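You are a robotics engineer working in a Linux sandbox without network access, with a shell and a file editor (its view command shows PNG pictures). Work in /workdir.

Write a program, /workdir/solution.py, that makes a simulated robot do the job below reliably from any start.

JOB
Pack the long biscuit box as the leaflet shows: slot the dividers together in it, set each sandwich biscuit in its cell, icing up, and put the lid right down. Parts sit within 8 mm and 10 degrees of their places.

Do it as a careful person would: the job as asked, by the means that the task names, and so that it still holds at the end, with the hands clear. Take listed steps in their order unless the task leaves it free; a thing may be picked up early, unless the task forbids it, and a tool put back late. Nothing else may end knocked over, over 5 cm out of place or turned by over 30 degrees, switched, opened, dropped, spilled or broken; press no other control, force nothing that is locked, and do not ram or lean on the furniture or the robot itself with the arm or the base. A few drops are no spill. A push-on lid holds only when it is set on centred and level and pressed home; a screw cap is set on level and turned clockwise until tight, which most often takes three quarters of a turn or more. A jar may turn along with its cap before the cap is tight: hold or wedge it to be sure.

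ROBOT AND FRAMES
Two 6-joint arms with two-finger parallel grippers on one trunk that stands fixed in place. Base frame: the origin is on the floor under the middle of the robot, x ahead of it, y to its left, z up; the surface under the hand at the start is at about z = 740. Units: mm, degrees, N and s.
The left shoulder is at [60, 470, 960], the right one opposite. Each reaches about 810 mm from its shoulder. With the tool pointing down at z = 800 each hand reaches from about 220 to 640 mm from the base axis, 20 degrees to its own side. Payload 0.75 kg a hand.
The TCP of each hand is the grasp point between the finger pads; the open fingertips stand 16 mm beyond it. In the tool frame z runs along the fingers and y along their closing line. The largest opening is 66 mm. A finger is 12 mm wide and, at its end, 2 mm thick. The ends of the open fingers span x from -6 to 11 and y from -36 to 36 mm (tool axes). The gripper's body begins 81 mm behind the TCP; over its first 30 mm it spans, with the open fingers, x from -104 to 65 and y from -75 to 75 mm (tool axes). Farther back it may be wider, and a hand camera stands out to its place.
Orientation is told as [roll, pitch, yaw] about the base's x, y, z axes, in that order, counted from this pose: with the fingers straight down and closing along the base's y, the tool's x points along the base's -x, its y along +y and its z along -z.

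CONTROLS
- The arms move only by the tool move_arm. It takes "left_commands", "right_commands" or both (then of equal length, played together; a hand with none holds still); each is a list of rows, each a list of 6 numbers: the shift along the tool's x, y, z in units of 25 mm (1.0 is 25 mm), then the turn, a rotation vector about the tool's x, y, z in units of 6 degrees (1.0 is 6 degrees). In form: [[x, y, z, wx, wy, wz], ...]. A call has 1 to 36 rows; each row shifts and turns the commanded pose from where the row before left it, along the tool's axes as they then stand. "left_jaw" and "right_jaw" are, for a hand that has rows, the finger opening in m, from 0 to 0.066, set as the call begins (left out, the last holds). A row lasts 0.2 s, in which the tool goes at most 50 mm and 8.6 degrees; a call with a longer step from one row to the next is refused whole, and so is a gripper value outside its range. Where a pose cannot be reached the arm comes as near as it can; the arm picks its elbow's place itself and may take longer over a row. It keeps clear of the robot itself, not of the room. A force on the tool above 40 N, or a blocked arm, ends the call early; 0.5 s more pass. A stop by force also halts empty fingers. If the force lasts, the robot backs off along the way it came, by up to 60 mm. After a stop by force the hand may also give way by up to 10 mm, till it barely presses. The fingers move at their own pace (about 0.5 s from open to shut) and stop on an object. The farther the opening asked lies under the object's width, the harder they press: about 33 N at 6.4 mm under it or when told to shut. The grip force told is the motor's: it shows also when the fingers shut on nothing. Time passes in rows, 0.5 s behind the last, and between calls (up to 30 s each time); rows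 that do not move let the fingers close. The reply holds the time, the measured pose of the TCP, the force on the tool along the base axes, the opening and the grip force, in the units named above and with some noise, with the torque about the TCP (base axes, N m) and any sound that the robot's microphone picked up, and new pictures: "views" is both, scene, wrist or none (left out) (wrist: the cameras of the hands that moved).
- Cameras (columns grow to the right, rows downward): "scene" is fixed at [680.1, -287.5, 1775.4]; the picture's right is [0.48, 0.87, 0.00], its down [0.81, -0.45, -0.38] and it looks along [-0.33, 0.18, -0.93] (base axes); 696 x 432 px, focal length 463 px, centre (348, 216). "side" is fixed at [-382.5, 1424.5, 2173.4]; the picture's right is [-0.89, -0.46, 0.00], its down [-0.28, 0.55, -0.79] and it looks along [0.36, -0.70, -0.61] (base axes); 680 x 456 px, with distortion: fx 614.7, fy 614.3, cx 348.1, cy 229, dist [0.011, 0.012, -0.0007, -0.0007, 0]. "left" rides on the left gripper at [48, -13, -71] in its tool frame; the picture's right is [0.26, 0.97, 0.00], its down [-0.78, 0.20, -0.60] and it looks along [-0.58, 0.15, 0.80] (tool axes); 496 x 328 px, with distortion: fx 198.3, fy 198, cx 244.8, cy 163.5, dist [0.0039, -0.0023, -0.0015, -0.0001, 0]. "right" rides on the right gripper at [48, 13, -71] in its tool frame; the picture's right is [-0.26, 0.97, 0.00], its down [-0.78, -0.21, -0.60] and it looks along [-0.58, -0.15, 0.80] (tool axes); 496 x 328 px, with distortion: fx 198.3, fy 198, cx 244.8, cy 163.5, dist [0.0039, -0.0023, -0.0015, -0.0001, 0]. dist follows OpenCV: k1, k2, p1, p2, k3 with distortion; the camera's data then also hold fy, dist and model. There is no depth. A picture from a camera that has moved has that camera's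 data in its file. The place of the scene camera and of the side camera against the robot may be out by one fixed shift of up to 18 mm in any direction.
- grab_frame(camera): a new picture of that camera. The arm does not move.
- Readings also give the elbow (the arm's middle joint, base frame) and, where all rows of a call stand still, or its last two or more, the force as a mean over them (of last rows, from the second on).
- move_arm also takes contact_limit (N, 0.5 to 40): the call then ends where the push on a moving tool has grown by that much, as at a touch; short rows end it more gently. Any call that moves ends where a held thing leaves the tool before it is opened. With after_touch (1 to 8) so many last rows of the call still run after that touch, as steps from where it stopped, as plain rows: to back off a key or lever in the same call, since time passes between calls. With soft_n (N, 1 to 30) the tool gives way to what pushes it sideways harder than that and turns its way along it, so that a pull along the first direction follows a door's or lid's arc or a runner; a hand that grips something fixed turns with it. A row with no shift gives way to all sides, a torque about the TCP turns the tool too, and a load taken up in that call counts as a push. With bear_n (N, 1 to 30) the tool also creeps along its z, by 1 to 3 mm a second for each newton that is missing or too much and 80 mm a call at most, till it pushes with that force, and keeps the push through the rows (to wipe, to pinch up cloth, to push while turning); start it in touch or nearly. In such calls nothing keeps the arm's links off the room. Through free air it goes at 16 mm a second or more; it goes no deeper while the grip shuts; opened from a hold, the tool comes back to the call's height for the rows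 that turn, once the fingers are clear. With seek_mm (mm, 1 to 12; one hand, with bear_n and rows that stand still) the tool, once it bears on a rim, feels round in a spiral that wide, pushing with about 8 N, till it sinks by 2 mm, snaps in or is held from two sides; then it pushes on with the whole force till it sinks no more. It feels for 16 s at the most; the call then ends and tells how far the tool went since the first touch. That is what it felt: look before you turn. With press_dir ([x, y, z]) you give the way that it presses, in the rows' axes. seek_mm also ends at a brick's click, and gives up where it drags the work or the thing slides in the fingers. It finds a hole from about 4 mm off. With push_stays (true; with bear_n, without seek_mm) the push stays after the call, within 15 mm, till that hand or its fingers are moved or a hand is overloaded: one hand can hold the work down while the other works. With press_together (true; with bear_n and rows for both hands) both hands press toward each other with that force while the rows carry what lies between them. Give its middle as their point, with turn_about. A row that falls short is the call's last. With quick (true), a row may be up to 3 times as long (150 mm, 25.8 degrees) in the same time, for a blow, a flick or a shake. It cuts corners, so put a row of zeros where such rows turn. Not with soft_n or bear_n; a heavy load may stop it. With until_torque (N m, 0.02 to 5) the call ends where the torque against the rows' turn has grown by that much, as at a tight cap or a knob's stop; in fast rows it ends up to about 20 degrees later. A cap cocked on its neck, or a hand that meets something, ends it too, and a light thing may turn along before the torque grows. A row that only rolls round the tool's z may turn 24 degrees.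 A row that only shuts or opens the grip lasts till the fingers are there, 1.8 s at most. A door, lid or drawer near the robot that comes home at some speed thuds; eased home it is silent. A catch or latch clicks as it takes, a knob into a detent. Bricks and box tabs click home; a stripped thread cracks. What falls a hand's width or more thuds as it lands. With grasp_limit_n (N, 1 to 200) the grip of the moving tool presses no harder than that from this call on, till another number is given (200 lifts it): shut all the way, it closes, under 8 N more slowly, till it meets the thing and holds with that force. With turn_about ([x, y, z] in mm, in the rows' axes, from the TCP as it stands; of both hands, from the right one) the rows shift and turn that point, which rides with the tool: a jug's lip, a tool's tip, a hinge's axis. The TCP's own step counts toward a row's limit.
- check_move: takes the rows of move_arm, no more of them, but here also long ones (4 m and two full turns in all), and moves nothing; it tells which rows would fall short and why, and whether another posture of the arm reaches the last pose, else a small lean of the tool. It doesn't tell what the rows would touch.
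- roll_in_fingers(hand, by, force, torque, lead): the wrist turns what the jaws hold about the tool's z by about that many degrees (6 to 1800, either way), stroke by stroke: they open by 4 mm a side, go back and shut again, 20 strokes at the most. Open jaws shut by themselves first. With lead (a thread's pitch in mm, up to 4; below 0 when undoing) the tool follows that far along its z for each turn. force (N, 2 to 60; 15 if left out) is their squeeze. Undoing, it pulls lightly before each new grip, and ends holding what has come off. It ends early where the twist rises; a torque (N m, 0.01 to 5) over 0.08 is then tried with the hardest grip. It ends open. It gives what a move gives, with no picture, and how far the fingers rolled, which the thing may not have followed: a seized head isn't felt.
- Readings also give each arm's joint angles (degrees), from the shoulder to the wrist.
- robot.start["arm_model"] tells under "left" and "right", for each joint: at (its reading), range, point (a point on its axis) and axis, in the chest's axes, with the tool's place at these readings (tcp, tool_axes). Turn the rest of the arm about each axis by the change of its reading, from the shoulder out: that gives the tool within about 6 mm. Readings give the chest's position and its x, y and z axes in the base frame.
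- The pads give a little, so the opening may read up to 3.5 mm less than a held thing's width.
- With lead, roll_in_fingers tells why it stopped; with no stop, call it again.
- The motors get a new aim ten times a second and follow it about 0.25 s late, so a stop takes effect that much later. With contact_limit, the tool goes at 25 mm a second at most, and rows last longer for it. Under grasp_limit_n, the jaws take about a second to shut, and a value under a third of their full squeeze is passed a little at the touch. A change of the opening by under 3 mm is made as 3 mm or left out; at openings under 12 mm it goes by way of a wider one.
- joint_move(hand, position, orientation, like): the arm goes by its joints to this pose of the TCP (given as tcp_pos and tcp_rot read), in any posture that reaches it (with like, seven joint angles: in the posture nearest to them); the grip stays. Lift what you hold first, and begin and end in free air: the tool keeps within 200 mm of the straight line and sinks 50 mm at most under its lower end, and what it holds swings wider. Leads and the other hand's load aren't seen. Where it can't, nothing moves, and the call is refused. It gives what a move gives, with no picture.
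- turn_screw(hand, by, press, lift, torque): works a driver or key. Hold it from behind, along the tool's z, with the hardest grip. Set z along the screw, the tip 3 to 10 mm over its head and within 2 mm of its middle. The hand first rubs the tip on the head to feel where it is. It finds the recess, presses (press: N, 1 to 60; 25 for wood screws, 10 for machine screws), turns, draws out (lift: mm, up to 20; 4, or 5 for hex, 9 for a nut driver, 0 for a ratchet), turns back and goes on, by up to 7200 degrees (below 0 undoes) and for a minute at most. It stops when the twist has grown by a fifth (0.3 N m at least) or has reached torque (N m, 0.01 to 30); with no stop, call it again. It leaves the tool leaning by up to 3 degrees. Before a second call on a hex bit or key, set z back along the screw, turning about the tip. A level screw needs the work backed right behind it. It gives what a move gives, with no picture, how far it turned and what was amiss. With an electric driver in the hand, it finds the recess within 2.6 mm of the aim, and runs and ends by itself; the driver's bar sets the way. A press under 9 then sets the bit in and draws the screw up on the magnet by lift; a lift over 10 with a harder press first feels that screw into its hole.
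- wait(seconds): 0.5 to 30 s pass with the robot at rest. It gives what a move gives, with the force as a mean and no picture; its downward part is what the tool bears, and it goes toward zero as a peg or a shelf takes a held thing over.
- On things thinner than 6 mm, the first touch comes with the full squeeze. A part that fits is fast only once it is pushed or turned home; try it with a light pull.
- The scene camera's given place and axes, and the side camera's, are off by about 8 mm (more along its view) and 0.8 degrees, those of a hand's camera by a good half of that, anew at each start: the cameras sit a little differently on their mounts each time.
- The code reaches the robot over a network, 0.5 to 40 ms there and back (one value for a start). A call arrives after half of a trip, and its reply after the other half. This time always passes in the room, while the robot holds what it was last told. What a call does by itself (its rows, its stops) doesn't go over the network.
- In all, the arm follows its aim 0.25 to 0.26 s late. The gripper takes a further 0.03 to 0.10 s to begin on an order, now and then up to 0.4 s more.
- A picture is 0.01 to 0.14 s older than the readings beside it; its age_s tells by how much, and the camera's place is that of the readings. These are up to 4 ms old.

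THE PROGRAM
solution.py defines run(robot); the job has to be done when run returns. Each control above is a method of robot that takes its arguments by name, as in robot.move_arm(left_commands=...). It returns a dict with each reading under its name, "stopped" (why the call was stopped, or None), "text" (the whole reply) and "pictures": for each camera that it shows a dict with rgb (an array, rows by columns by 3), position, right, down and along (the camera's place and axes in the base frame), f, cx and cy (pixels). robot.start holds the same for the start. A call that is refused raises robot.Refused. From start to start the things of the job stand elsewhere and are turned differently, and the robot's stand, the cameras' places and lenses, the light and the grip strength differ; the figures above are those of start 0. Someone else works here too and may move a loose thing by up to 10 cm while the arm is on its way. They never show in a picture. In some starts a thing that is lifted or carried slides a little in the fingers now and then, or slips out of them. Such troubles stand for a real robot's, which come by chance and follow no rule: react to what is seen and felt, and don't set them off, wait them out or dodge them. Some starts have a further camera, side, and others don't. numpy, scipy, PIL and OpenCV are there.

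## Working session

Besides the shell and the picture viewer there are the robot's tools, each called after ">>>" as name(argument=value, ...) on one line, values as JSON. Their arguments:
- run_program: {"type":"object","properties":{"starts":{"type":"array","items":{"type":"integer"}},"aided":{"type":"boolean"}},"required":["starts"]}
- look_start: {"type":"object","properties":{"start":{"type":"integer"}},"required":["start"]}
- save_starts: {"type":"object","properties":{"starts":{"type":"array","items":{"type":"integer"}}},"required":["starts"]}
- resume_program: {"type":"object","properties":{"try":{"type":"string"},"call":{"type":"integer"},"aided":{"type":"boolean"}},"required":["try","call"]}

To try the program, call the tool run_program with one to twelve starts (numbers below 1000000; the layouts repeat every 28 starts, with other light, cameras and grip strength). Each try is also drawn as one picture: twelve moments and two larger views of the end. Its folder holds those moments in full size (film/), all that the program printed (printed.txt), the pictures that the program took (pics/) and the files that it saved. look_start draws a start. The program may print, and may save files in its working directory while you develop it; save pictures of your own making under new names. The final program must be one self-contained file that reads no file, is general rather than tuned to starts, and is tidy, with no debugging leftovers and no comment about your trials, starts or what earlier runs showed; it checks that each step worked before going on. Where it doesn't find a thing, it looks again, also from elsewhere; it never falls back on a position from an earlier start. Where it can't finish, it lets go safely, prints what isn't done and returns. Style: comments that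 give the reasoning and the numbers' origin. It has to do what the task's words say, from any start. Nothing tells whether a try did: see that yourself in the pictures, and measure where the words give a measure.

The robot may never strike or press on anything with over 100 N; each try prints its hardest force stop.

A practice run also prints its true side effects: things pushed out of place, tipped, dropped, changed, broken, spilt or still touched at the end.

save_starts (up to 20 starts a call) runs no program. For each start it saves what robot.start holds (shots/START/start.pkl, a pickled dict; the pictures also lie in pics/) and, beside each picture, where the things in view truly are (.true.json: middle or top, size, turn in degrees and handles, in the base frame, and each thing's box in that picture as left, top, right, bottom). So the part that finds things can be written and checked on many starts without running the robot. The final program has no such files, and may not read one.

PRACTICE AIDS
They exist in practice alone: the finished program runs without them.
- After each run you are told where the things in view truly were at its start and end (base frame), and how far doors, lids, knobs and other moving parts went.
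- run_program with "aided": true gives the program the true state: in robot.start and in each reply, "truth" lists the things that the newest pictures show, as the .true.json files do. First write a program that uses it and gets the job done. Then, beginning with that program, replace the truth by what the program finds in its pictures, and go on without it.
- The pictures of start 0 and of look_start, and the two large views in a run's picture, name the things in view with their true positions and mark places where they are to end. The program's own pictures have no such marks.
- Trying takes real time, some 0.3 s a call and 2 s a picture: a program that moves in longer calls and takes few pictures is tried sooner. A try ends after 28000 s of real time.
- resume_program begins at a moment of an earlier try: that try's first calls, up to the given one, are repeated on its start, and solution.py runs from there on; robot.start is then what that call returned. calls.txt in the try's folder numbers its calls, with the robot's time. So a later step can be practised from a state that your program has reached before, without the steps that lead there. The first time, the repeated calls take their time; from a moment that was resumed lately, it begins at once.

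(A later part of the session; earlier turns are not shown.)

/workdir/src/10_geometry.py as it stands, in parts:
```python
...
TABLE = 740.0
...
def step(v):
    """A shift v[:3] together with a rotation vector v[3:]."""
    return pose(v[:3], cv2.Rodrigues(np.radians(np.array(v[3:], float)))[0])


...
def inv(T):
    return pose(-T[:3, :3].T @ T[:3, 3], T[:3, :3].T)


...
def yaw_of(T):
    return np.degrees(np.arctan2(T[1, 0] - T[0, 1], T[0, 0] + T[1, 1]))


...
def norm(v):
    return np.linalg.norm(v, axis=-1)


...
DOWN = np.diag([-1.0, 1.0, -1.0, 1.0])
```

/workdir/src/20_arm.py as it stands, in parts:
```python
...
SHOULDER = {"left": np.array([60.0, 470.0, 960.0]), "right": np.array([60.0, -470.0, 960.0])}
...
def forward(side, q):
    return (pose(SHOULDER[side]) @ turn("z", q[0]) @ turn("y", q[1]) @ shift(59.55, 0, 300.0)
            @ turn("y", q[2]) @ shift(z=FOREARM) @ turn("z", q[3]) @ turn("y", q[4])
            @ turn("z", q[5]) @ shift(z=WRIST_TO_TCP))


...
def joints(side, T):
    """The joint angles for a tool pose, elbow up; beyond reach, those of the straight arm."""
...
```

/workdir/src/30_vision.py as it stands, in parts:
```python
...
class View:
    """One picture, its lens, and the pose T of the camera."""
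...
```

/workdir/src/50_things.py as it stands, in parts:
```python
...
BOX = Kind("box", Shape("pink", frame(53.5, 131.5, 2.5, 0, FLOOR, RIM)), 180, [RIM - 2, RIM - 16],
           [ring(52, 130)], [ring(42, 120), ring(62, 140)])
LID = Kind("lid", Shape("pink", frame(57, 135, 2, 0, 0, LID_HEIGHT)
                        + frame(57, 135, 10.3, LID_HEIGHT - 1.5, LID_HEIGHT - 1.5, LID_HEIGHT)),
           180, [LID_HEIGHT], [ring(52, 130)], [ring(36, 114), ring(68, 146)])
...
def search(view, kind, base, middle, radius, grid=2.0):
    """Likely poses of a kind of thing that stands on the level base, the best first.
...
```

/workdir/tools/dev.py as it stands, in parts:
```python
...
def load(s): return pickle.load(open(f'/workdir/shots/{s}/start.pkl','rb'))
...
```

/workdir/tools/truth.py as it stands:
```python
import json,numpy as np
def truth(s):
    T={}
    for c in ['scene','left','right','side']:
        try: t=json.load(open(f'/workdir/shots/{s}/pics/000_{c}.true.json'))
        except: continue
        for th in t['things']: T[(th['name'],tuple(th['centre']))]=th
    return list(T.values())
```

```bash
cd /workdir && ls runs | tail -20; cat tools/mock.py tools/rep.py; ls runs/019* ; ls runs/*019*/
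```

```text
012_start0
013_start0
014_start1
014_start19
014_start26
014_start9
015_start1
015_start19
015_start9
016_start0
017_start0
018_start0
018_start1
019_start0
019_start1
020_start0
021_start0
mock0
mock1
mock9
"""Kinematic stand-in: python3 tools/mock.py start [seed]; runs solution.py in /workdir/runs/mock<start>"""
import sys,os,pickle,time
start=int(sys.argv[1]);seed=int(sys.argv[2]) if len(sys.argv)>2 else 0
src=open('/workdir/solution.py').read();exec(open('/workdir/tools/truth.py').read())
d=f'/workdir/runs/mock{start}';os.makedirs(d,exist_ok=True);os.chdir(d)
G={'__name__':'sol'};exec(compile(src,'solution.py','exec'),G);globals().update({k:v for k,v in G.items() if not k.startswith('__')})
rng=np.random.default_rng(seed+start)
COL=dict(pink=(220,135,150),card=(225,225,215),rose=(230,145,172),green=(130,185,150),lilac=(165,140,205),dark=(30,28,27),wood=(180,133,85),gold=(200,155,80),blue=(100,135,160),tray=(190,183,165),bake=(150,100,50),floor=(110,90,80))
class O:
    def __init__(s,kind,T): s.kind,s.T=kind,T
def sol(colour,solids): return (colour,solids,Shape('x',solids,spacing=500).planes)
class Mock:
    class Refused(Exception): pass
    def __init__(s):
        st=pickle.load(open(f'/workdir/shots/{start}/start.pkl','rb'));T=truth(start);s.st=st;s.t=0;s.calls=0;s.pics=0
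        s.obj=[]
        for t in T:
            k={'long biscuit box':BOX,'long divider':LONG,'short divider':SHORT}.get(t['name']) or {'h':HEART,'f':FLOWER,'r':ROUND}[t['name'][0]]
            s.obj.append(O(k,flat(*t['centre'][:2],t['foot_top_z'][0],t['yaw']+(0 if k is SHORT else 90))))
        s.box=[o for o in s.obj if o.kind is BOX][0];b=s.box.T
        s.obj.append(O(LID,flat(b[0,3]+rng.uniform(150,195),b[1,3]+rng.uniform(-20,20),TABLE,rng.uniform(-10,10))))
        sh=[o.T for o in s.obj if o.kind is SHORT];s.mat=flat(*np.mean([x[:2,3] for x in sh],0),TABLE,wrap(yaw_of(sh[0]),180))
        bi=[o.T for o in s.obj if o.kind in(HEART,FLOWER,ROUND)];s.tray=flat(*np.mean([x[:2,3] for x in bi],0),TABLE,yaw_of(bi[0]))
        s.edge=b[0,3]-130
        s.solids={}
        for k in(BOX,LID,LONG,SHORT):
            s.solids[k]=[(k.shape.colour,[k.shape.corners[8*i:8*i+8] for i in range(len(k.shape.planes))],k.shape.planes)]
        s.solids[BOX].append(sol('gold',[block(-51,51,-129,129,0,FLOOR)]))
        s.solids[LID].append(sol('card',[block(-57.3,57.3,-7.5,7.5,18,19),block(-18,18,-26,26,19,30),block(-15,15,-23,23,19,33)]))
        for k in(HEART,FLOWER,ROUND): s.solids[k]=[sol('bake',[k.shape.corners*(.8,.8,.97)])]
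        s.static=[(s.mat,sol('blue',[block(-200,70,-140,140,0,6)])),(s.tray,sol('tray',[block(-130,155,-105,105,0,4)]))]
        s.a={}
        for side in('left','right'):
            R=pose(st[side+'_tcp_pos'],Rotation.from_euler('xyz',st[side+'_tcp_rot'],degrees=True).as_matrix())@DOWN;v=View(st['pictures'][side]);nom=inv(R)@v.T
            s.a[side]=dict(cmd=R,q=joints(side,R),off=rng.normal(size=6)*FIXED_ERROR*.7,nom=nom,mount=nom@step(rng.normal(size=6)*(3,3,3,.3,.3,.3)),jaw=66.,held=None,rays=v.rays(np.stack(np.meshgrid(np.arange(992)/2-.25,np.arange(656)/2-.25),-1)).astype(np.float32),v=v)
        s.start=s.reply();s.start['pictures']=st['pictures'];s.hook=None
    def true(s,side): a=s.a[side];return forward(side,a['q']+a['off']+VARYING_ERROR*np.sin(a['q']/25))
    def reply(s,text='',stopped=None):
        r=dict(time=round(s.t,1),text=text,stopped=stopped,pictures={})
        for side,a in s.a.items():
            T=forward(side,a['q']);r[side+'_tcp_pos']=T[:3,3].round(1).tolist();r[side+'_tcp_rot']=Rotation.from_matrix((T@DOWN)[:3,:3]).as_euler('xyz',degrees=True).round(1).tolist();r[side+'_opening']=a['jaw'];r[side+'_grip_force']=5.;r[side+'_contact_force']=[0,0,0]
        return r
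    def render(s,side):
        s.pics+=1;a=s.a[side];v=a['v'];H=s.true(side);C=H@a['mount'];rays=a['rays'];w=rays@C[:3,:3].T.astype(np.float32)
        z=((TABLE-C[2,3])/np.minimum(w[...,2],-1e-3)).astype(np.float32);im=np.where((C[0,3]+z*w[...,0]>s.edge)[...,None],np.float32(COL['wood']),np.float32(COL['floor']))
        items=s.static+[(o.T,p) for o in s.obj for p in s.solids[o.kind]]+[(H,sol('dark',[on_finger(p,k,a['jaw']) for p in(WEDGE,KNUCKLE) for k in(1,-1)]))]
        for T,(col,solids,planes) in items:
            U=inv(C)@T;eye=inv(U)[:3,3]
            for pts,pl in zip(solids,planes):
                P=apply(U,pts)
                if P[:,2].max()<2: continue
                P[:,2]=np.maximum(P[:,2],2);px=v.project(P)*2;lo=np.clip(px.min(0)-8,0,(992,656)).astype(int);hi=np.clip(px.max(0)+8,0,(992,656)).astype(int)
                if (hi<=lo).any(): continue
                sl=np.s_[lo[1]:hi[1],lo[0]:hi[0]];rate=rays[sl]@(pl[:,:3]@U[:3,:3].T).T.astype(np.float32);rate[rate==0]=1e-9
                t=(-(pl[:,:3]@eye+pl[:,3])).astype(np.float32)/rate;e=np.where(rate<0,t,-1e9);k=e.argmax(-1);e=e.max(-1);hit=(e<np.where(rate>0,t,1e9).min(-1))&(e>0)&(e<z[sl])
                z[sl][hit]=e[hit];im[sl][hit]=np.float32(COL[col])*(.75+.25*np.abs((pl[:,:3]@T[:3,:3].T)[:,2]))[k[hit]][:,None]
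        for o in s.obj:
            if o.kind in(HEART,FLOWER,ROUND):
                P=apply(inv(C)@o.T,o.kind.shape.points)
                if P[:,2].min()<10 or o.T[:3,2]@(C[:3,3]-o.T[:3,3])<25: continue
                m=np.zeros(z.shape,np.uint8);cv2.fillPoly(m,[((v.project(P)*2+.5)*8).astype(np.int32)],1,shift=3);m=cv2.erode(m,np.ones((2,2),np.uint8))>0
                U=inv(C)@o.T;dz=(U[:3,2]@apply(U,(0,0,BISCUIT_HEIGHT)))/(rays[m]@U[:3,2]);ok=dz<z[m]+.5;mm=m.copy();mm[m]=ok;im[mm]=COL[o.kind.shape.colour];z[mm]=dz[ok]
        im=cv2.GaussianBlur(cv2.resize(im,(496,328),interpolation=cv2.INTER_AREA),(0,0),.5)+rng.normal(size=(328,496,3))*2
        N=forward(side,a['q'])@a['nom'];p=dict(s.st['pictures'][side]);p.update(rgb=im.clip(0,255).astype(np.uint8),position=N[:3,3],right=N[:3,0],down=N[:3,1],along=N[:3,2]);return p
    def grab_frame(s,camera): return dict(pictures={camera:s.render(camera) if camera in s.a else s.st['pictures'][camera]})
    def drop(s,a):
        o=a['held'];a['held']=None;r=inv(s.box.T)@o.T;inside=(np.abs(r[:2,3])<(52,130)).all() and o is not s.box
        z=TABLE+((RIM-17 if o.kind is LID else FLOOR) if inside else 4*(np.abs(apply(inv(s.tray),o.T[:3,3])[:2]-(12,0))<(142,105)).all())
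        if o.T[2,3]-z>14 or o.T[2,3]-z<-7: print('MOCK release',o.kind.name,'from',round(o.T[2,3]-z,1))
        o.T=flat(o.T[0,3],o.T[1,3],z,yaw_of(o.T))
    def move_arm(s,views=None,**k):
        s.calls+=1;text=''
        for side,a in s.a.items():
            rows=k.get(side+'_commands')
            if not rows: continue
            assert 1<=len(rows)<=36
            if side+'_jaw' in k:
                j=k[side+'_jaw']*1000;assert 0<=j<=66.001;H=s.true(side)
                if a['held'] and j>a['jaw']: s.drop(a)
                if not a['held'] and j<a['jaw']:
                    for o in s.obj:
                        U=inv(o.T)@H;pts=apply(U,[(1.7,y,TIP-3) for y in np.arange(-a['jaw']/2,a['jaw']/2,.25)]);ins=np.zeros(len(pts),bool)
                        for pl in (o.kind.shape.planes if o.kind is not LID else s.solids[LID][1][2][2:]): ins|=((pts@pl[:,:3].T+pl[:,3])<0).all(1)
                        if ins.any() and ins.sum()*.25>j:
                            mid=pts[ins].mean(0);G=inv(U)
                            if o.kind in(LONG,SHORT,BOX): G=about((1.7,0,TIP-3),turn('z',-wrap(np.degrees(np.arctan2(G[1,0],G[0,0])),90)))@G
                            G=shift(y=-apply(G,mid)[1])@G;a['held']=o;a['grip']=G;j=ins.sum()*.25-1;break
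                if not a['held'] or j>=a['jaw'] or 'grip' in a: a['jaw']=j if j>0 or not a['held'] else a['jaw']
            for n,row in enumerate(rows):
                r=np.array(row)*(25,25,25,6,6,6)
                if norm(r[:3])>50 or norm(r[3:])>8.6: raise s.Refused('row too long')
                a['cmd']=a['cmd']@step(r);aim=joints(side,a['cmd']);s.t+=.2
                if stretch(side,a['cmd'])>605.5 or (aim<JOINT_RANGE[:,0]).any() or (aim>JOINT_RANGE[:,1]).any() or np.abs(aim-a['q']).max()>60:
                    text='out of reach';print('MOCK out of reach',side,aim,a['q']);a['cmd']=forward(side,a['q']);break
                w=TRAIL*np.abs(1+.2*rng.normal(size=6));a['q']=np.clip(a['q'],aim-SAG-w,aim-SAG+w)
                H=s.true(side)
                if a['held']:
                    o=a['held'];old=o.T;o.T=H@a['grip']
                    if o is s.box:
                        for p in s.obj:
                            if p is not o and (np.abs((inv(old)@p.T)[:2,3])<(52,130)).all(): p.T=o.T@inv(old)@p.T
                low=apply(H,[(0,0,TIP),(65,75,-81),(65,-75,-81),(-104,75,-81),(-104,-75,-81)])[:,2]
                if low[0]<TABLE or low[1:].min()<TABLE+RIM: print('MOCK low',side,low)
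                if norm(s.true('left')[:3,3]-s.true('right')[:3,3])<200 and s.calls>2: print('MOCK hands close')
            s.t+=.5
        if s.hook: s.hook(s)
        r=s.reply(text)
        if views: r['pictures']={side:s.render(side) for side in s.a if k.get(side+'_commands')}
        return r
m=Mock();t0=time.time()
if len(sys.argv)>3: exec(open(sys.argv[3]).read())
G['run'](m)
B=inv(m.box.T);out=[]
for o in m.obj:
    r=B@o.T
    if o is not m.box: out.append(f"{o.kind.name[:2]}({r[0,3]:.0f},{r[1,3]:.0f},{wrap(yaw_of(r),o.kind.period or 1e-6):.0f})" if (np.abs(r[:2,3])<(52,130)).all() else o.kind.name[:2]+'-')
print(f'mock {start}: t={m.t:.0f} calls={m.calls} pics={m.pics} real={time.time()-t0:.0f}',' '.join(out))
"replay helpers: exec this, then H=hand_at(run,n)"
import glob,pickle,sys
for f in sorted(glob.glob('/workdir/src/[1-8]*.py')): exec(open(f).read())
_s=open('/workdir/tools/dev.py').read();exec(_s[_s.index('np.set_print'):]);exec(open('/workdir/tools/truth.py').read())
def p4(T):
    y=yaw_of(T);l=unstep(turn('z',-y)@T);return f'[{T[0,3]:.1f} {T[1,3]:.1f} {T[2,3]:.1f}] yaw {y:.2f} tilt {l[3]:.2f} {l[4]:.2f}'
def looks(run): return pickle.load(open(f'/workdir/runs/{run}/dbg.pkl','rb'))['looks']
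def hand_at(k,H=None):
    if H is None:
        H=Hand.__new__(Hand);H.side=k['side'];H.offset=k['offset'];H.spread=np.diag(FIXED_ERROR**2);H.held=None
    H.q=k['q'];H.mount=k['mount'];H.opening=k['opening'];H.grip=k['grip']
    if k['held']: H.held=Thing([x for x in globals().values() if isinstance(x,Kind) and x.name==k['held']][0],H.T@H.grip)
    p=dict(k['picture']);p['rgb']=cv2.imdecode(p['rgb'],1);v=H.view=View(p);v.T=H.T@H.mount;hide_fingers(v,H.mount,H.opening);return H
runs/019_start0:
calls.txt
dbg.pkl
film
film.png
log.txt
pics
printed.txt
solution.py

runs/019_start1:
calls.txt
dbg.pkl
film
film.png
log.txt
pics
printed.txt
solution.py
runs/019_start0/:
calls.txt
dbg.pkl
film
film.png
log.txt
pics
printed.txt
solution.py

runs/019_start1/:
calls.txt
dbg.pkl
film
film.png
log.txt
pics
printed.txt
solution.py
```

View /workdir/start0/pics/000_scene.png

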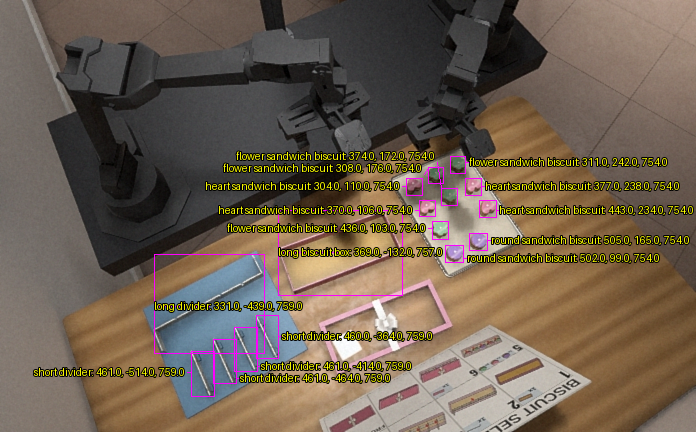

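```bash
cd /workdir && cat > tools/t17.py <<'EOF'
import pickle,glob,numpy as np
for f in sorted(glob.glob('/workdir/src/[1-6]*.py')): exec(open(f).read())
np.set_printoptions(suppress=True,precision=2,linewidth=200)
for run in ('018_start0','018_start1','019_start0','019_start1'):
    M=pickle.load(open(f'runs/{run}/dbg.pkl','rb')).get('moves',[])
    for side in ('left','right'):
        m=[x for x in M if x['side']==side and not x['k'].get('touching')]
        if not m: continue
        print(run,side,len(m))
        for j in range(6):
            X=[];Y=[]
            for x in m:
                d=x['aim'][j]-x['want'][j]-x['lag'][j,0]
                way=np.round(d/x['lag'][j,1])
                if way==0 or abs(x['q'][j]-x['q0'][j])<.15: continue
                T=forward(side,x['q']);r=(norm((T[:3,3]-SHOULDER[side])[:2])-480)/100
                X.append([1,r,way,way*r]);Y.append(x['aim'][j]-x['q'][j])
            X=np.array(X);Y=np.array(Y)
            c=np.linalg.lstsq(X,Y,rcond=None)[0];res=Y-X@c
            print('  j',j,len(Y),c,'rms %.2f'%res.std(),'med %.2f'%np.median(np.abs(res)))
EOF
python3 tools/t17.py
```

```text
(no output)
```

View /workdir/runs/019_start1/film.png

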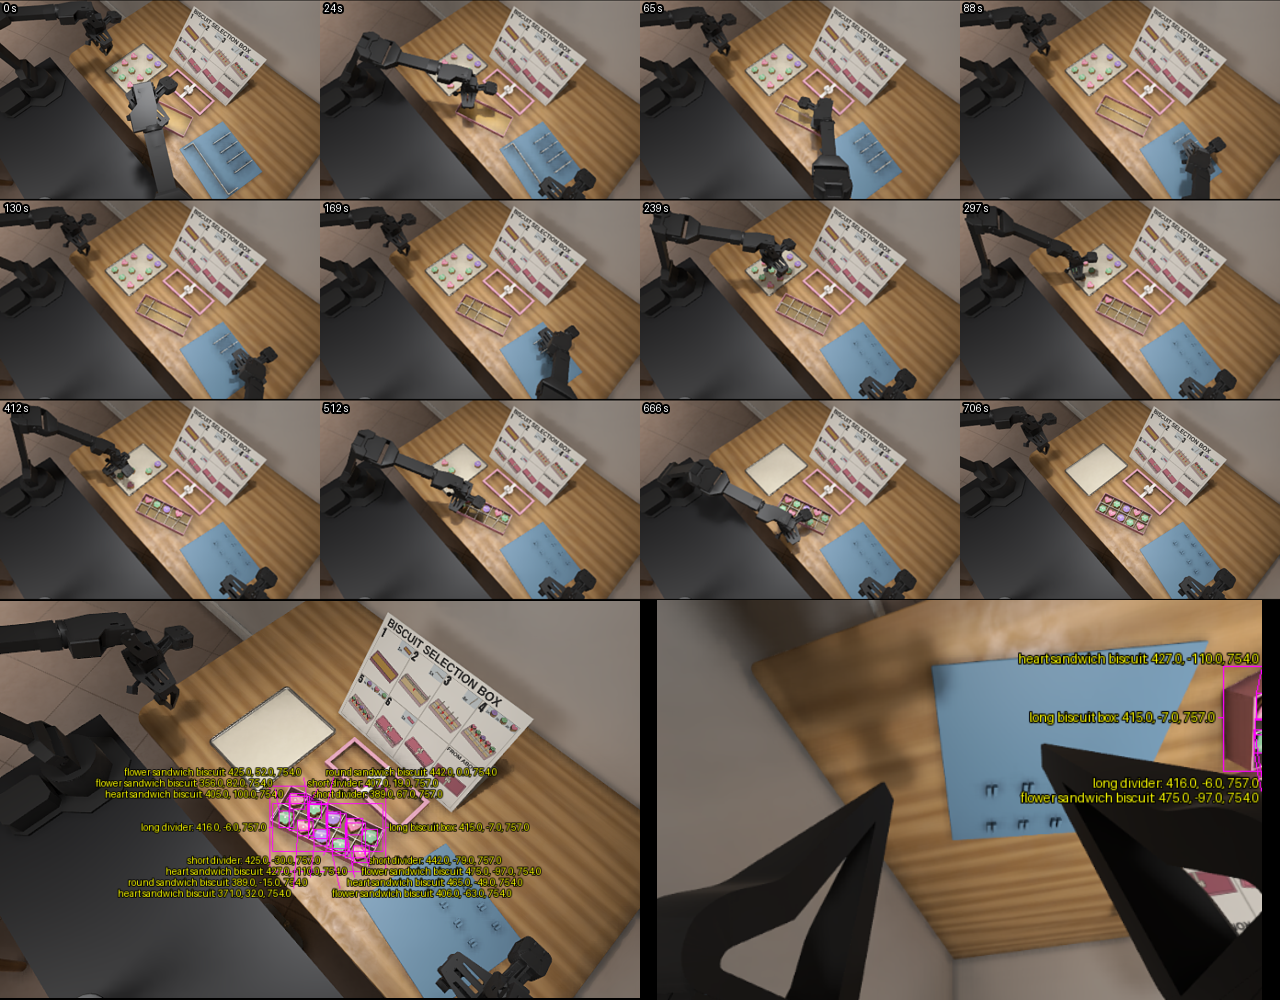

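```bash
cd /workdir && python3 -c "
import pickle
for r in ('020_start0','021_start0'):
    try:
        D=pickle.load(open(f'runs/{r}/dbg.pkl','rb'));print(r,len(D.get('moves',[])))
    except Exception as e: print(r,e)
"; grep ' mv ' runs/020_start0/log.txt | head -60; cat tools/e12.py tools/e13.py; cat tools/lay.py; python3 tools/lay.py
```

```text
020_start0 74
021_start0 2
      mv r by [  52.19 -331.84 -115.3 ] err [-2.    2.59 -3.3 ] str 329
      mv l by [-35.24 309.77 -30.5 ] err [-2.57 -4.36  3.21] str 316
      mv l by [ 119.2  -499.77 -105.24] err [ 3.    2.86 -5.55] str 567
      mv l by [ -3.    -2.86 -10.45] err [ 1.54 -1.79  1.42] str 565
      mv l by [ -1.54   1.79 -17.42] err [-0.99 -0.42  0.77] str 564
      mv l by [ 0.99  0.42 20.23] err [ -2.87   2.57 -16.77] str 566
      mv l by [ 2.87 -2.57 -4.23] err [ 0.8   0.74 -0.32] str 564
      mv l by [-0.8  -0.74 30.32] err [ -0.95   2.43 -15.04] str 567
      mv l by [  0.95  -2.43 -14.96] err [ 0.08 -0.62 -0.78] str 564
      mv l by [-0.31 42.36 32.78] err [ -2.4    1.51 -11.34] str 528
      mv l by [ 2.4  -1.51 -4.66] err [0.23 0.47 2.57] str 527
      mv l by [ -0.23  -0.47 -18.57] err [-0.09 -0.51  1.25] str 525
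      mv l by [ 0.09  0.51 19.75] err [-1.63  1.18 -3.19] str 527
      mv l by [  1.63  -1.18 -17.81] err [ 0.57 -0.35  1.65] str 525
      mv l by [-0.57  0.35 28.35] err [-1.13  0.88 -2.89] str 528
      mv l by [  1.13  -0.88 -27.11] err [-0.3   0.06  0.82] str 525
      mv l by [-0.23  0.48 30.44] err [-1.05 -0.9  -2.08] str 579
      mv l by [  1.05   0.9  -13.92] err [ 0.15 -0.8   0.12] str 576
      mv l by [ -0.15   0.8  -16.12] err [ 0.39 -0.75  1.53] str 574
      mv l by [-0.39  0.75 19.47] err [ 0.11  1.6  -3.19] str 577
      mv l by [ -0.11  -1.6  -17.81] err [0.11 0.71 0.33] str 574
      mv l by [-0.11 -0.71 29.67] err [ 0.68 -1.4  -0.66] str 578
      mv l by [ -0.68   1.4  -29.34] err [-0.31 -0.68  0.16] str 574
      mv l by [-14.34  91.33  31.31] err [-0.35 -0.9  -2.3 ] str 551
      mv l by [  0.35   0.9  -13.7 ] err [-1.    0.21  1.  ] str 548
      mv l by [  1.    -0.21 -17.  ] err [-0.15 -0.3   1.  ] str 546
      mv l by [ 0.15  0.3  20.  ] err [ 0.37 -0.92  0.  ] str 549
      mv l by [ -0.37   0.92 -21.  ] err [-0.39 -0.35  0.3 ] str 546
      mv l by [ 0.39  0.35 29.7 ] err [ 0.35 -0.55 -0.1 ] str 550
      mv l by [ -0.35   0.55 -29.9 ] err [-0.6   0.56  0.4 ] str 546
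      mv l by [  1.1  200.65  31.6 ] err [-0.4  -1.86  3.3 ] str 418
      mv l by [  0.4    1.86 -19.3 ] err [-1.2  -0.47 -2.1 ] str 414
      mv l by [  1.2    0.47 -13.9 ] err [-0.8  -0.77 -0.3 ] str 411
      mv l by [ 0.8   0.77 21.3 ] err [ 0.07 -0.87 -0.2 ] str 415
      mv l by [ -0.07   0.87 -20.8 ] err [-0.33 -0.27 -1.2 ] str 411
      mv l by [ 0.33  0.27 31.2 ] err [ 0.13 -0.3   1.1 ] str 417
      mv l by [ -0.13   0.3  -31.1 ] err [ 0.17 -0.   -0.7 ] str 411
      mv l by [-101.87  170.    136.  ] err [-0.07  1.4   0.2 ] str 316
      mv r by [ 98.62 521.53 -98.74] err [ 1.25 -0.29  2.22] str 567
      mv r by [ -1.25   0.29 -18.22] err [0.13 2.73 3.98] str 565
      mv r by [ -0.13  -2.73 -19.98] err [ 0.14 -1.5  -1.29] str 564
      mv r by [-0.14  1.5  22.29] err [ 0.26 -1.48 -4.75] str 566
      mv r by [ -0.26   1.48 -16.25] err [0.6  0.98 0.35] str 564
      mv r by [-0.6  -0.98 29.65] err [-0.54 -0.96 -6.08] str 567
      mv r by [  0.54   0.96 -23.92] err [-0.02  1.07  1.54] str 564
      mv r by [ -0.21 -42.8   30.46] err [-0.8  -0.15 -1.81] str 528
      mv r by [  0.8    0.15 -14.19] err [ 0.93 -0.39  1.22] str 527
      mv r by [ -0.93   0.39 -17.22] err [ 0.02 -1.08  0.52] str 525
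      mv r by [-0.02  1.08 20.48] err [-1.03 -0.67 -2.49] str 527
      mv r by [  1.03   0.67 -18.51] err [ 0.47 -0.5  -0.46] str 525
      mv r by [-0.47  0.5  30.46] err [ 0.84 -0.88 -2.81] str 528
      mv r by [ -0.84   0.88 -27.19] err [ 0.59 -1.05 -1.68] str 525
      mv r by [-1.13  0.51 32.94] err [ 0.11  1.19 -0.57] str 579
      mv r by [ -0.11  -1.19 -15.43] err [1.44 0.85 2.04] str 576
      mv r by [ -1.44  -0.85 -18.04] err [ 0.32 -0.23 -1.16] str 574
      mv r by [-0.32  0.23 22.16] err [-1.   -1.14 -3.1 ] str 577
      mv r by [  1.     1.14 -17.9 ] err [-0.11 -0.75  1.33] str 574
      mv r by [ 0.11  0.75 28.67] err [-1.45 -1.53 -3.71] str 578
      mv r by [  1.45   1.53 -26.29] err [ 0.57 -0.11  0.82] str 574
      mv r by [-15.22 -90.53  30.65] err [-0.78  0.16 -0.2 ] str 551
def run(robot):
    W=Table(robot);L,R=W.left,W.right
    W.park(R);W.park(L)
    for H,sg in((L,1),(R,-1)):
        for x,y,yaw,lean in((414,-82,-39,28),(414,-40,-45,28),(414,-40,-45,14),(400,50,-45,0),(400,250,0,0)):
            T=pinch(x,sg*y,810,sg*yaw,lean);log('POSE',x,y,yaw,lean,round(stretch(H.side,T)),joints(H.side,T))
            if not H.reaches(shift(z=35)@T): continue
            H.move(shift(z=32)@T,pace=45)
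            for z,pace in((16,5),(0,3),(21,8),(0,4),(30,8),(0,4)): H.move(shift(z=z)@T,pace=pace,touching=pace==8)
        W.park(H)
def run(robot):
    import re
    W=Table(robot);L,R=W.left,W.right
    W.park(R);W.park(L)
    H=R;first=True
    for y,z in((-20,752),(-20,790),(-20,850),(-250,752),(-470,757)):
        for yaw,lean in((0,0),(45,0),(90,0),(135,0),(-45,0),(45,15),(45,30),(0,30)):
            P=[forward(H.side,H.aim),pinch(300,y,z+100,yaw,lean)]+[pinch(x,y,z+4,yaw,lean) for x in np.arange(320,150,-5)]
            rows=[(unstep(inv(a)@b)/(25,25,25,6,6,6)).tolist() for a,b in zip(P,P[1:])]
            try: t=robot.check_move(right_commands=rows)['text']
            except Exception as e: t=str(e)
            if first: log(t);first=False
            m=re.search(r'row (\d+)[^(]*\(?([^;]*)',t)
            log('CHK',y,z,yaw,lean,m and 320-5*(int(m.group(1))-2),t[:0] if 'body' in t else t[:150])
exec(open('/workdir/tools/truth.py').read())
for s in range(28):
    T=truth(s);b=[t for t in T if 'box' in t['name']];l=[t for t in T if 'long div' in t['name']];sh=np.array([t['centre'] for t in T if 'short' in t['name']]);bi=np.array([t['centre'] for t in T if 'sand' in t['name']])
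    f=lambda t:(t[0]['centre'][:2],t[0]['yaw']+90) if t else None
    print(s,f(b),f(l),sh.mean(0)[:2].round(),[t['yaw'] for t in T if 'short' in t['name']][0],bi.mean(0)[:2].round(),[t['yaw']+90 for t in T if 'sand' in t['name']][0])
0 ([369.0, -132.0], -8.0) ([331.0, -439.0], 0.0) [ 461. -439.] 0.0 [393. 164.] -3.0
1 ([410.0, -16.0], 19.0) ([389.0, -333.0], -11.0) [ 516. -358.] -11.0 [480. 288.] 0.0
2 ([365.0, -78.0], -16.0) ([337.0, -412.0], 12.0) [ 464. -386.] 12.0 [404. 223.] -1.0
3 ([392.0, -104.0], 1.0) ([340.0, -449.0], 14.0) [ 466. -418.] 14.0 [403. 166.] 4.0
4 ([445.0, -66.0], -6.0) ([424.0, -367.0], 0.0) [ 554. -368.] 0.0 [481. 210.] -4.0
5 ([469.0, -163.0], -2.0) ([420.0, -496.0], 201.0) [ 588. -457.] 4.0 [529. 118.] 4.0
6 ([365.0, -124.0], -11.0) ([337.0, -433.0], -1.0) [ 467. -435.] -1.0 [391. 195.] -14.0
7 ([379.0, -155.0], 8.0) ([379.0, -524.0], 25.0) [ 497. -470.] 25.0 [420. 124.] -6.0
8 ([372.0, -60.0], 5.0) ([315.0, -402.0], 183.0) [ 504. -367.] 7.0 [414. 238.] 14.0
9 ([473.0, -119.0], -9.0) ([443.0, -420.0], -14.0) [ 568. -480.] -24.0 [533. 175.] 8.0
10 ([375.0, -110.0], -15.0) ([368.0, -447.0], 6.0) [ 497. -433.] 6.0 [396. 179.] 1.0
11 ([492.0, -148.0], 3.0) ([432.0, -457.0], -12.0) [ 559. -484.] -12.0 [519. 138.] -11.0
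12 ([381.0, -140.0], 5.0) ([355.0, -490.0], 15.0) [ 481. -457.] 15.0 [414. 135.] -6.0
13 ([371.0, -177.0], 10.0) ([368.0, -480.0], -8.0) [ 497. -498.] -8.0 [422. 125.] 12.0
14 ([374.0, 8.0], 6.0) ([343.0, -357.0], 7.0) [ 472. -342.] 7.0 [397. 272.] -3.0
15 ([359.0, -172.0], 7.0) ([346.0, -476.0], 3.0) [ 476. -469.] 3.0 [390. 127.] -5.0
16 ([429.0, -136.0], -4.0) ([416.0, -474.0], 7.0) [ 545. -458.] 7.0 [480. 142.] 11.0
17 ([430.0, 6.0], -3.0) ([359.0, -345.0], -15.0) [ 510. -322.] -8.0 [466. 280.] -7.0
18 ([438.0, -24.0], -1.0) ([365.0, -400.0], -17.0) [ 532. -392.] -6.0 [463. 240.] -2.0
19 ([332.0, -125.0], 0.0) ([260.0, -418.0], 152.0) [ 408. -462.] -13.0 [363. 163.] 5.0
20 ([391.0, -104.0], 8.0) ([357.0, -459.0], 20.0) [ 480. -414.] 20.0 [411. 164.] -3.0
21 ([440.0, -85.0], 1.0) ([418.0, -381.0], -1.0) [ 548. -384.] -1.0 [455. 226.] 9.0
22 ([360.0, -50.0], -2.0) ([368.0, -363.0], 2.0) [ 498. -358.] 2.0 [419. 240.] -1.0
23 ([426.0, -170.0], -10.0) ([373.0, -557.0], -7.0) [ 537. -478.] 7.0 [451. 121.] -4.0
24 ([428.0, -60.0], 11.0) ([377.0, -368.0], -6.0) [ 506. -382.] -6.0 [487. 218.] 1.0
25 ([357.0, -115.0], -4.0) ([366.0, -447.0], 195.0) [ 507. -448.] 2.0 [422. 186.] -3.0
26 ([411.0, -118.0], -19.0) ([400.0, -470.0], 179.0) [ 542. -449.] -4.0 [477. 182.] 17.0
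27 ([361.0, -107.0], -3.0) ([342.0, -412.0], 1.0) [ 472. -409.] 1.0 [401. 163.] 3.0
```

```bash
cd /workdir && cat > tools/t17.py <<'EOF'
import pickle,glob,sys,numpy as np
for f in sorted(glob.glob('/workdir/src/[1-6]*.py')): exec(open(f).read())
np.set_printoptions(suppress=True,precision=2,linewidth=200)
for run in sys.argv[1:]:
    M=pickle.load(open(f'runs/{run}/dbg.pkl','rb')).get('moves',[])
    for side in ('left','right'):
        m=[x for x in M if x['side']==side and (not x['k'].get('touching') or x['k'].get('pace')==8)]
        if not m: continue
        print(run,side,len(m))
        for j in range(6):
            X=[];Y=[]
            for x in m:
                d=x['aim'][j]-x['want'][j]-x['lag'][j,0]
                way=np.round(d/x['lag'][j,1])
                if way==0 or abs(x['q'][j]-x['q0'][j])<.15: continue
                T=forward(side,x['q']);r=(norm((T[:3,3]-SHOULDER[side])[:2])-480)/100
                X.append([1,r,way,way*r]);Y.append(x['aim'][j]-x['q'][j])
            X=np.array(X);Y=np.array(Y)
            c=np.linalg.lstsq(X,Y,rcond=None)[0];res=Y-X@c
            print('  j',j,len(Y),c,'rms %.2f'%res.std(),'med %.2f'%np.median(np.abs(res)))
EOF
python3 tools/t17.py 020_start0; python3 - <<'EOF'
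import pickle,numpy as np
np.set_printoptions(suppress=True,precision=2,linewidth=200)
M=pickle.load(open('/workdir/runs/020_start0/dbg.pkl','rb'))['moves']
for x in M[2:37]: print(x['side'][0],'dq',x['q']-x['q0'],'aim-q',x['aim']-x['q'],'q',x['q'].round(0))
EOF
```

```text
020_start0 left 37
  j 0 8 [ 0.07 -0.02  0.15  0.12] rms 0.18 med 0.15
  j 1 35 [-0.44 -0.27  0.78  0.09] rms 0.22 med 0.13
  j 2 34 [0.31 0.14 0.28 0.08] rms 0.38 med 0.23
  j 3 18 [ 0.37 -0.3   0.16 -0.04] rms 0.19 med 0.17
  j 4 37 [-0.13 -0.22  0.11 -0.03] rms 0.32 med 0.20
  j 5 21 [-0.27  0.15  0.21  0.05] rms 0.22 med 0.17
020_start0 right 37
  j 0 12 [-0.02 -0.02  0.11  0.05] rms 0.06 med 0.04
  j 1 37 [-0.54 -0.28  0.7   0.13] rms 0.18 med 0.12
  j 2 37 [ 0.33  0.29  0.43 -0.01] rms 0.29 med 0.15
  j 3 22 [-0.53  0.17  0.05  0.04] rms 0.23 med 0.21
  j 4 37 [-0.34 -0.25  0.12 -0.01] rms 0.25 med 0.17
  j 5 24 [ 0.35 -0.14  0.28  0.01] rms 0.20 med 0.12
l dq [-48.68  71.04 -76.91  15.06 -18.16 -16.57] aim-q [-0.32  0.05  0.27 -0.07 -0.71  0.07] q [-60.  52.  52.  14.  52. -28.]
l dq [-0.14  0.36  1.46 -0.05 -3.18 -0.61] aim-q [-0.27 -0.03  1.   -0.43 -0.59 -0.05] q [-61.  52.  53.  14.  49. -28.]
l dq [-0.01  0.77  1.71 -0.   -2.28 -0.26] aim-q [-0.02  0.4   0.25 -0.03  0.03 -0.09] q [-61.  53.  55.  14.  46. -29.]
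l dq [ 0.05  0.02 -1.29 -0.88  2.81  1.12] aim-q [ 0.13 -1.59 -0.31  0.08  0.05 -0.17] q [-61.  53.  54.  13.  49. -27.]
l dq [ 0.03  0.65 -0.02  0.98 -1.41 -0.56] aim-q [-0.11 -0.07  1.15  0.09 -0.98 -0.64] q [-60.  54.  54.  14.  48. -28.]
l dq [-0.04 -1.18 -1.01 -0.7   2.93  0.46] aim-q [-0.07 -1.8   0.34 -0.44 -0.55  0.11] q [-61.  53.  53.  13.  51. -28.]
l dq [ 0.02  1.08  1.4   0.46 -3.67 -0.9 ] aim-q [-0.09 -0.1   1.04  0.23 -0.58 -0.46] q [-60.  54.  54.  13.  47. -28.]
l dq [  3.28 -10.68  15.91  -5.09  -5.74  10.76] aim-q [ 0.18 -1.52  0.89  0.01 -0.62  0.32] q [-57.  43.  70.   8.  41. -18.]
l dq [-0.   -0.04  1.03  1.12 -2.25 -0.17] aim-q [ 0.23  0.16  0.58 -0.19 -0.47  0.1 ] q [-57.  43.  71.  10.  39. -18.]
l dq [ 0.09  1.69  0.37 -0.32 -2.07 -0.23] aim-q [ 0.18  0.22  0.59  0.13 -0.31 -0.42] q [-57.  45.  71.   9.  37. -18.]
l dq [-0.05 -1.79 -0.16 -0.37  2.25  0.08] aim-q [ 0.   -1.25 -0.65 -0.12  0.18  0.54] q [-57.  43.  71.   9.  39. -18.]
l dq [ 0.02  1.83 -0.01  0.75 -2.04 -0.49] aim-q [-0.02  0.27  0.41 -0.17 -0.4  -0.16] q [-57.  45.  71.  10.  37. -19.]
l dq [ 0.   -2.53 -0.61 -1.    3.34  1.01] aim-q [-0.03 -1.28 -0.46 -0.16  0.06  0.38] q [-57.  42.  70.   9.  40. -18.]
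l dq [ 0.02  2.52  0.73  0.68 -3.3  -0.65] aim-q [-0.04  0.34  0.57  0.06 -0.43 -0.41] q [-57.  45.  71.   9.  37. -18.]
l dq [  0.85   8.35 -25.62  -6.25  30.8    6.07] aim-q [ 0.36 -0.02  0.23 -0.31 -0.45  0.37] q [-56.  53.  46.   3.  68. -12.]
l dq [ 0.11  0.93  0.87  0.01 -1.8   0.01] aim-q [ 0.4  -0.33  1.46 -0.29 -0.93  0.15] q [-56.  54.  46.   3.  66. -12.]
l dq [ 0.01  0.74  1.45  0.1  -2.37 -0.14] aim-q [ 0.43 -0.24  1.66 -0.33 -1.06  0.17] q [-56.  55.  48.   3.  64. -12.]
l dq [ 0.16 -1.38 -0.54 -0.24  2.19  0.25] aim-q [ 0.29 -1.67 -0.03 -0.25 -0.3   0.35] q [-56.  53.  47.   3.  66. -12.]
l dq [ 0.01  1.09  1.33 -0.12 -2.65 -0.05] aim-q [-0.17  0.02  1.1   0.02 -0.74 -0.3 ] q [-56.  54.  49.   3.  63. -12.]
l dq [-0.13 -1.28 -3.13  0.11  4.24 -0.07] aim-q [-0.13 -1.85  0.81 -0.19 -0.51  0.21] q [-56.  53.  46.   3.  67. -12.]
l dq [-0.    1.15  3.48 -0.01 -4.85 -0.01] aim-q [ 0.13  0.25  0.57 -0.08 -0.03 -0.01] q [-56.  54.  49.   3.  63. -12.]
l dq [ 5.11 -9.62 11.36 -3.   12.5   5.93] aim-q [ 0.42 -1.72  1.07 -0.17 -0.14  0.5 ] q [-51.  45.  60.  -0.  75.  -6.]
l dq [ 0.05  0.29  1.99 -0.07 -2.58  0.57] aim-q [0.14 0.4  0.37 0.08 0.06 0.1 ] q [-51.  45.  62.  -0.  73.  -6.]
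l dq [ 0.01  1.68  0.03  0.07 -1.4  -0.21] aim-q [ 0.13  0.22  0.92  0.1  -0.4  -0.46] q [-51.  47.  62.  -0.  71.  -6.]
l dq [-0.   -1.37 -1.41  0.01  2.68 -0.11] aim-q [ 0.14 -1.75  0.36  0.07 -0.3  -0.14] q [-51.  45.  61.  -0.  74.  -6.]
l dq [-0.01  1.57  1.17 -0.03 -2.44 -0.1 ] aim-q [ 0.15  0.    1.29  0.1  -0.8  -0.04] q [-51.  47.  62.  -0.  71.  -6.]
l dq [ 0.   -2.04 -2.05  0.12  4.   -0.04] aim-q [ 0.15 -1.97  0.82 -0.02 -0.83 -0.  ] q [-51.  45.  60.  -0.  75.  -6.]
l dq [ 0.02  1.5   3.06 -0.07 -4.87  0.05] aim-q [ 0.12  0.43  0.53  0.06 -0.21 -0.05] q [-51.  46.  63.  -0.  70.  -6.]
l dq [ 18.21 -27.3   41.2   -0.52 -14.48 -26.68] aim-q [ 0.39 -0.83  0.46  0.57 -0.02 -0.48] q [-33.  19. 104.  -1.  56. -33.]
l dq [ 0.01  2.57  0.75  0.2  -2.49  0.01] aim-q [ 0.1   0.55  0.34  0.48  0.16 -0.23] q [-33.  22. 105.  -0.  54. -33.]
l dq [-0.01  1.71  0.51 -0.01 -2.21  0.02] aim-q [ 0.1   0.52  0.47  0.86 -0.06 -0.24] q [-33.  23. 106.  -0.  51. -33.]
l dq [-0.   -2.37 -1.02  0.15  3.23  0.09] aim-q [ 0.11 -1.09 -0.27  0.96  0.15 -0.33] q [-33.  21. 105.  -0.  55. -33.]
l dq [ 0.04  2.4   1.19 -0.01 -3.59  0.06] aim-q [ 0.07  0.45  0.33  0.97  0.24 -0.71] q [-33.  23. 106.  -0.  51. -33.]
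l dq [-0.03 -3.42 -1.9   0.16  5.51 -0.04] aim-q [-0.17 -1.08 -0.12  0.97 -0.19 -0.85] q [-33.  20. 104.  -0.  56. -33.]
l dq [ 0.01  3.46  1.7   0.06 -5.25 -0.22] aim-q [ 0.09  0.35  0.47  0.76  0.1  -0.63] q [-33.  23. 106.  -0.  51. -33.]
```

```bash
cd /workdir && cat > tools/t18.py <<'EOF'
import pickle,glob,sys,numpy as np
from scipy.optimize import least_squares
for f in sorted(glob.glob('/workdir/src/[1-6]*.py')): exec(open(f).read())
np.set_printoptions(suppress=True,precision=2,linewidth=200)
for run in sys.argv[1:]:
    M=pickle.load(open(f'runs/{run}/dbg.pkl','rb')).get('moves',[])
    for side in ('left','right'):
        m=[x for x in M if x['side']==side and (not x['k'].get('touching') or x['k'].get('pace')==8)]
        T0=forward(side,m[0]['q0'])
        way=np.array([np.round((x['aim']-x['want']-x['lag'][:,0])/x['lag'][:,1]) for x in m])
        Q=np.array([x['q'] for x in m]);A=[forward(side,x['aim']) for x in m]
        r=np.array([(norm((forward(side,q)[:3,3]-SHOULDER[side])[:2])-480)/100 for q in Q])
        ok=(way!=0)&(np.abs(Q-np.array([x['q0'] for x in m]))>.15)
        def res(p,full=False):
            E=T0@step(p[:6])@inv(T0);d=np.array([joints(side,E@a) for a in A])-Q
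            e=(d-p[6:12]-way*p[12:18]);e[:,1]-=p[18]*r+p[19]*r*way[:,1]
            return (e,d) if full else np.r_[e[ok],p[6:12]*.1]
        s=least_squares(res,np.zeros(20),loss='soft_l1',f_scale=.15);e,d=res(s.x,True)
        print(side,'E',s.x[:6],'sag',s.x[6:12],'trail',s.x[12:18],s.x[18:])
        print('   start commanded rot',Rotation.from_matrix((T0@step(s.x[:6])@DOWN)[:3,:3]).as_euler('xyz',degrees=True),(T0@step(s.x[:6]))[:3,3],T0[:3,3])
        print('   rms',[round(e[ok[:,j],j].std(),2) for j in range(6)])
EOF
python3 tools/t18.py 020_start0; head -12 runs/020_start0/calls.txt | cut -c1-300
```

```text
left E [ -1.41  -1.3  -10.66   1.03  -1.08   0.17] sag [ 0.   -1.13 -0.8   0.21  0.15  0.12] trail [0.32 0.73 0.38 0.13 0.12 0.29] [-0.22  0.12]
   start commanded rot [-0.03 -0.28 -0.38] [ 337.06  108.41 1001.11] [335.5 109.9 990.5]
   rms [np.float64(0.14), np.float64(0.22), np.float64(0.33), np.float64(0.18), np.float64(0.31), np.float64(0.2)]
right E [ 0.3   0.07 -5.3  -0.88 -0.46  0.07] sag [-0.   -0.91 -0.14 -0.15 -0.42  0.22] trail [0.16 0.7  0.41 0.07 0.12 0.28] [-0.26  0.14]
   start commanded rot [-0.22  0.14  0.23] [ 267.76 -107.63 1080.6 ] [ 268.  -107.8 1075.3]
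   rms [np.float64(0.08), np.float64(0.15), np.float64(0.29), np.float64(0.23), np.float64(0.28), np.float64(0.19)]
1 2.5 s move_arm
2 4.9 s move_arm
3 8.4 s move_arm
4 9.9 s move_arm
5 12.0 s move_arm
6 13.5 s move_arm
7 14.8 s move_arm
8 16.6 s move_arm
9 18.3 s move_arm
10 19.6 s move_arm
11 20.9 s move_arm
12 23.2 s move_arm
```

```bash
cd /workdir && cat tools/truth.py; cat > tools/t19.py <<'EOF'
exec(open('/workdir/tools/rep.py').read())
import json
out={}
for s in range(28):
    st=pickle.load(open(f'/workdir/shots/{s}/start.pkl','rb'));b=[t for t in truth(s) if 'box' in t['name']][0]
    v=View(st['pictures']['scene']);c=np.array(b['centre'][:2])
    B=search(v,BOX,TABLE,c,40);L=search(v,LID,TABLE,c+(170,0),70)
    d=(c-B[0][1][:2,3]) if B else 0*c
    if L: out[s]=[*(L[0][1][:2,3]+d),yaw_of(L[0][1])]
    print(s,c,b['yaw']+90,B and (round(B[0][0],2),d),L and (round(L[0][0],2),np.round(out[s])))
json.dump(out,open('/workdir/tools/lids.json','w'))
EOF
python3 tools/t19.py
```

```text
import json,numpy as np
def truth(s):
    T={}
    for c in ['scene','left','right','side']:
        try: t=json.load(open(f'/workdir/shots/{s}/pics/000_{c}.true.json'))
        except: continue
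        for th in t['things']: T[(th['name'],tuple(th['centre']))]=th
    return list(T.values())
0 [ 369. -132.] -8.0 (np.float32(0.82), array([-16.,  14.])) (np.float32(0.81), array([ 563., -124.,   -7.]))
1 [410. -16.] 19.0 (np.float32(0.45), array([ 0., 12.])) (np.float32(0.78), array([596.,   2.,  -1.]))
2 [365. -78.] -16.0 (np.float32(0.42), array([-10.,  22.])) (np.float32(0.86), array([557., -54.,   1.]))
3 [ 392. -104.] 1.0 (np.float32(0.52), array([ 2., -2.])) (np.float32(0.64), array([ 546., -104.,    1.]))
4 [445. -66.] -6.0 (np.float32(0.57), array([24.,  0.])) (np.float32(0.88), array([585., -54.,  -1.]))
5 [ 469. -163.] -2.0 (np.float32(0.56), array([ 8., -4.])) (np.float32(0.91), array([ 637., -153.,    1.]))
6 [ 365. -124.] -11.0 (np.float32(0.79), array([10.,  8.])) (np.float32(0.49), array([ 537., -136.,    2.]))
7 [ 379. -155.] 8.0 (np.float32(0.25), array([12., -4.])) (np.float32(0.68), array([ 547., -163.,   -2.]))
8 [372. -60.] 5.0 (np.float32(0.68), array([-6., -8.])) (np.float32(0.46), array([518., -50.,   1.]))
9 [ 473. -119.] -9.0 (np.float32(0.49), array([-16.,   2.])) (np.float32(0.86), array([ 645., -109.,    1.]))
10 [ 375. -110.] -15.0 (np.float32(0.38), array([16., -6.])) (np.float32(0.91), array([ 561., -116.,   -1.]))
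11 [ 492. -148.] 3.0 (np.float32(0.48), array([-34.,  10.])) (np.float32(0.86), array([ 636., -158.,   -1.]))
12 [ 381. -140.] 5.0 (np.float32(0.29), array([-10.,  -4.])) (np.float32(0.76), array([ 571., -144.,   -1.]))
13 [ 371. -177.] 10.0 (np.float32(0.79), array([-22.,   4.])) (np.float32(0.34), array([ 477., -157.,    9.]))
14 [374.   8.] 6.0 (np.float32(0.43), array([ -4., -12.])) (np.float32(0.79), array([526., -10.,   5.]))
15 [ 359. -172.] 7.0 (np.float32(0.52), array([ 8., 12.])) (np.float32(0.59), array([ 521., -160.,   -7.]))
16 [ 429. -136.] -4.0 (np.float32(0.82), array([18., 10.])) (np.float32(0.83), array([ 597., -154.,   -1.]))
17 [430.   6.] -3.0 (np.float32(0.39), array([14.,  8.])) (np.float32(0.87), array([614.,   2.,  -2.]))
18 [438. -24.] -1.0 (np.float32(0.46), array([-10., -16.])) (np.float32(0.8), array([572., -22.,  -1.]))
19 [ 332. -125.] 0.0 (np.float32(0.61), array([10., -6.])) (np.float32(0.34), array([ 482., -119.,  -10.]))
20 [ 391. -104.] 8.0 (np.float32(0.78), array([4., 0.])) (np.float32(0.79), array([ 537., -106.,    1.]))
21 [440. -85.] 1.0 (np.float32(0.45), array([ 6., 16.])) (np.float32(0.93), array([612., -71.,   4.]))
22 [360. -50.] -2.0 (np.float32(0.45), array([ -4., -18.])) (np.float32(0.72), array([510., -62.,  -1.]))
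23 [ 426. -170.] -10.0 (np.float32(0.55), array([  8., -16.])) (np.float32(0.85), array([ 596., -178.,    1.]))
24 [428. -60.] 11.0 (np.float32(0.43), array([  4., -24.])) (np.float32(0.85), array([602., -44.,   4.]))
25 [ 357. -115.] -4.0 (np.float32(0.3), array([-8.,  0.])) (np.float32(0.51), array([ 545., -129.,    1.]))
26 [ 411. -118.] -19.0 (np.float32(0.55), array([ 32., -24.])) (np.float32(0.87), array([ 591., -106.,    1.]))
27 [ 361. -107.] -3.0 (np.float32(0.6), array([-10.,  10.])) (np.float32(0.54), array([ 515., -113.,    5.]))
```

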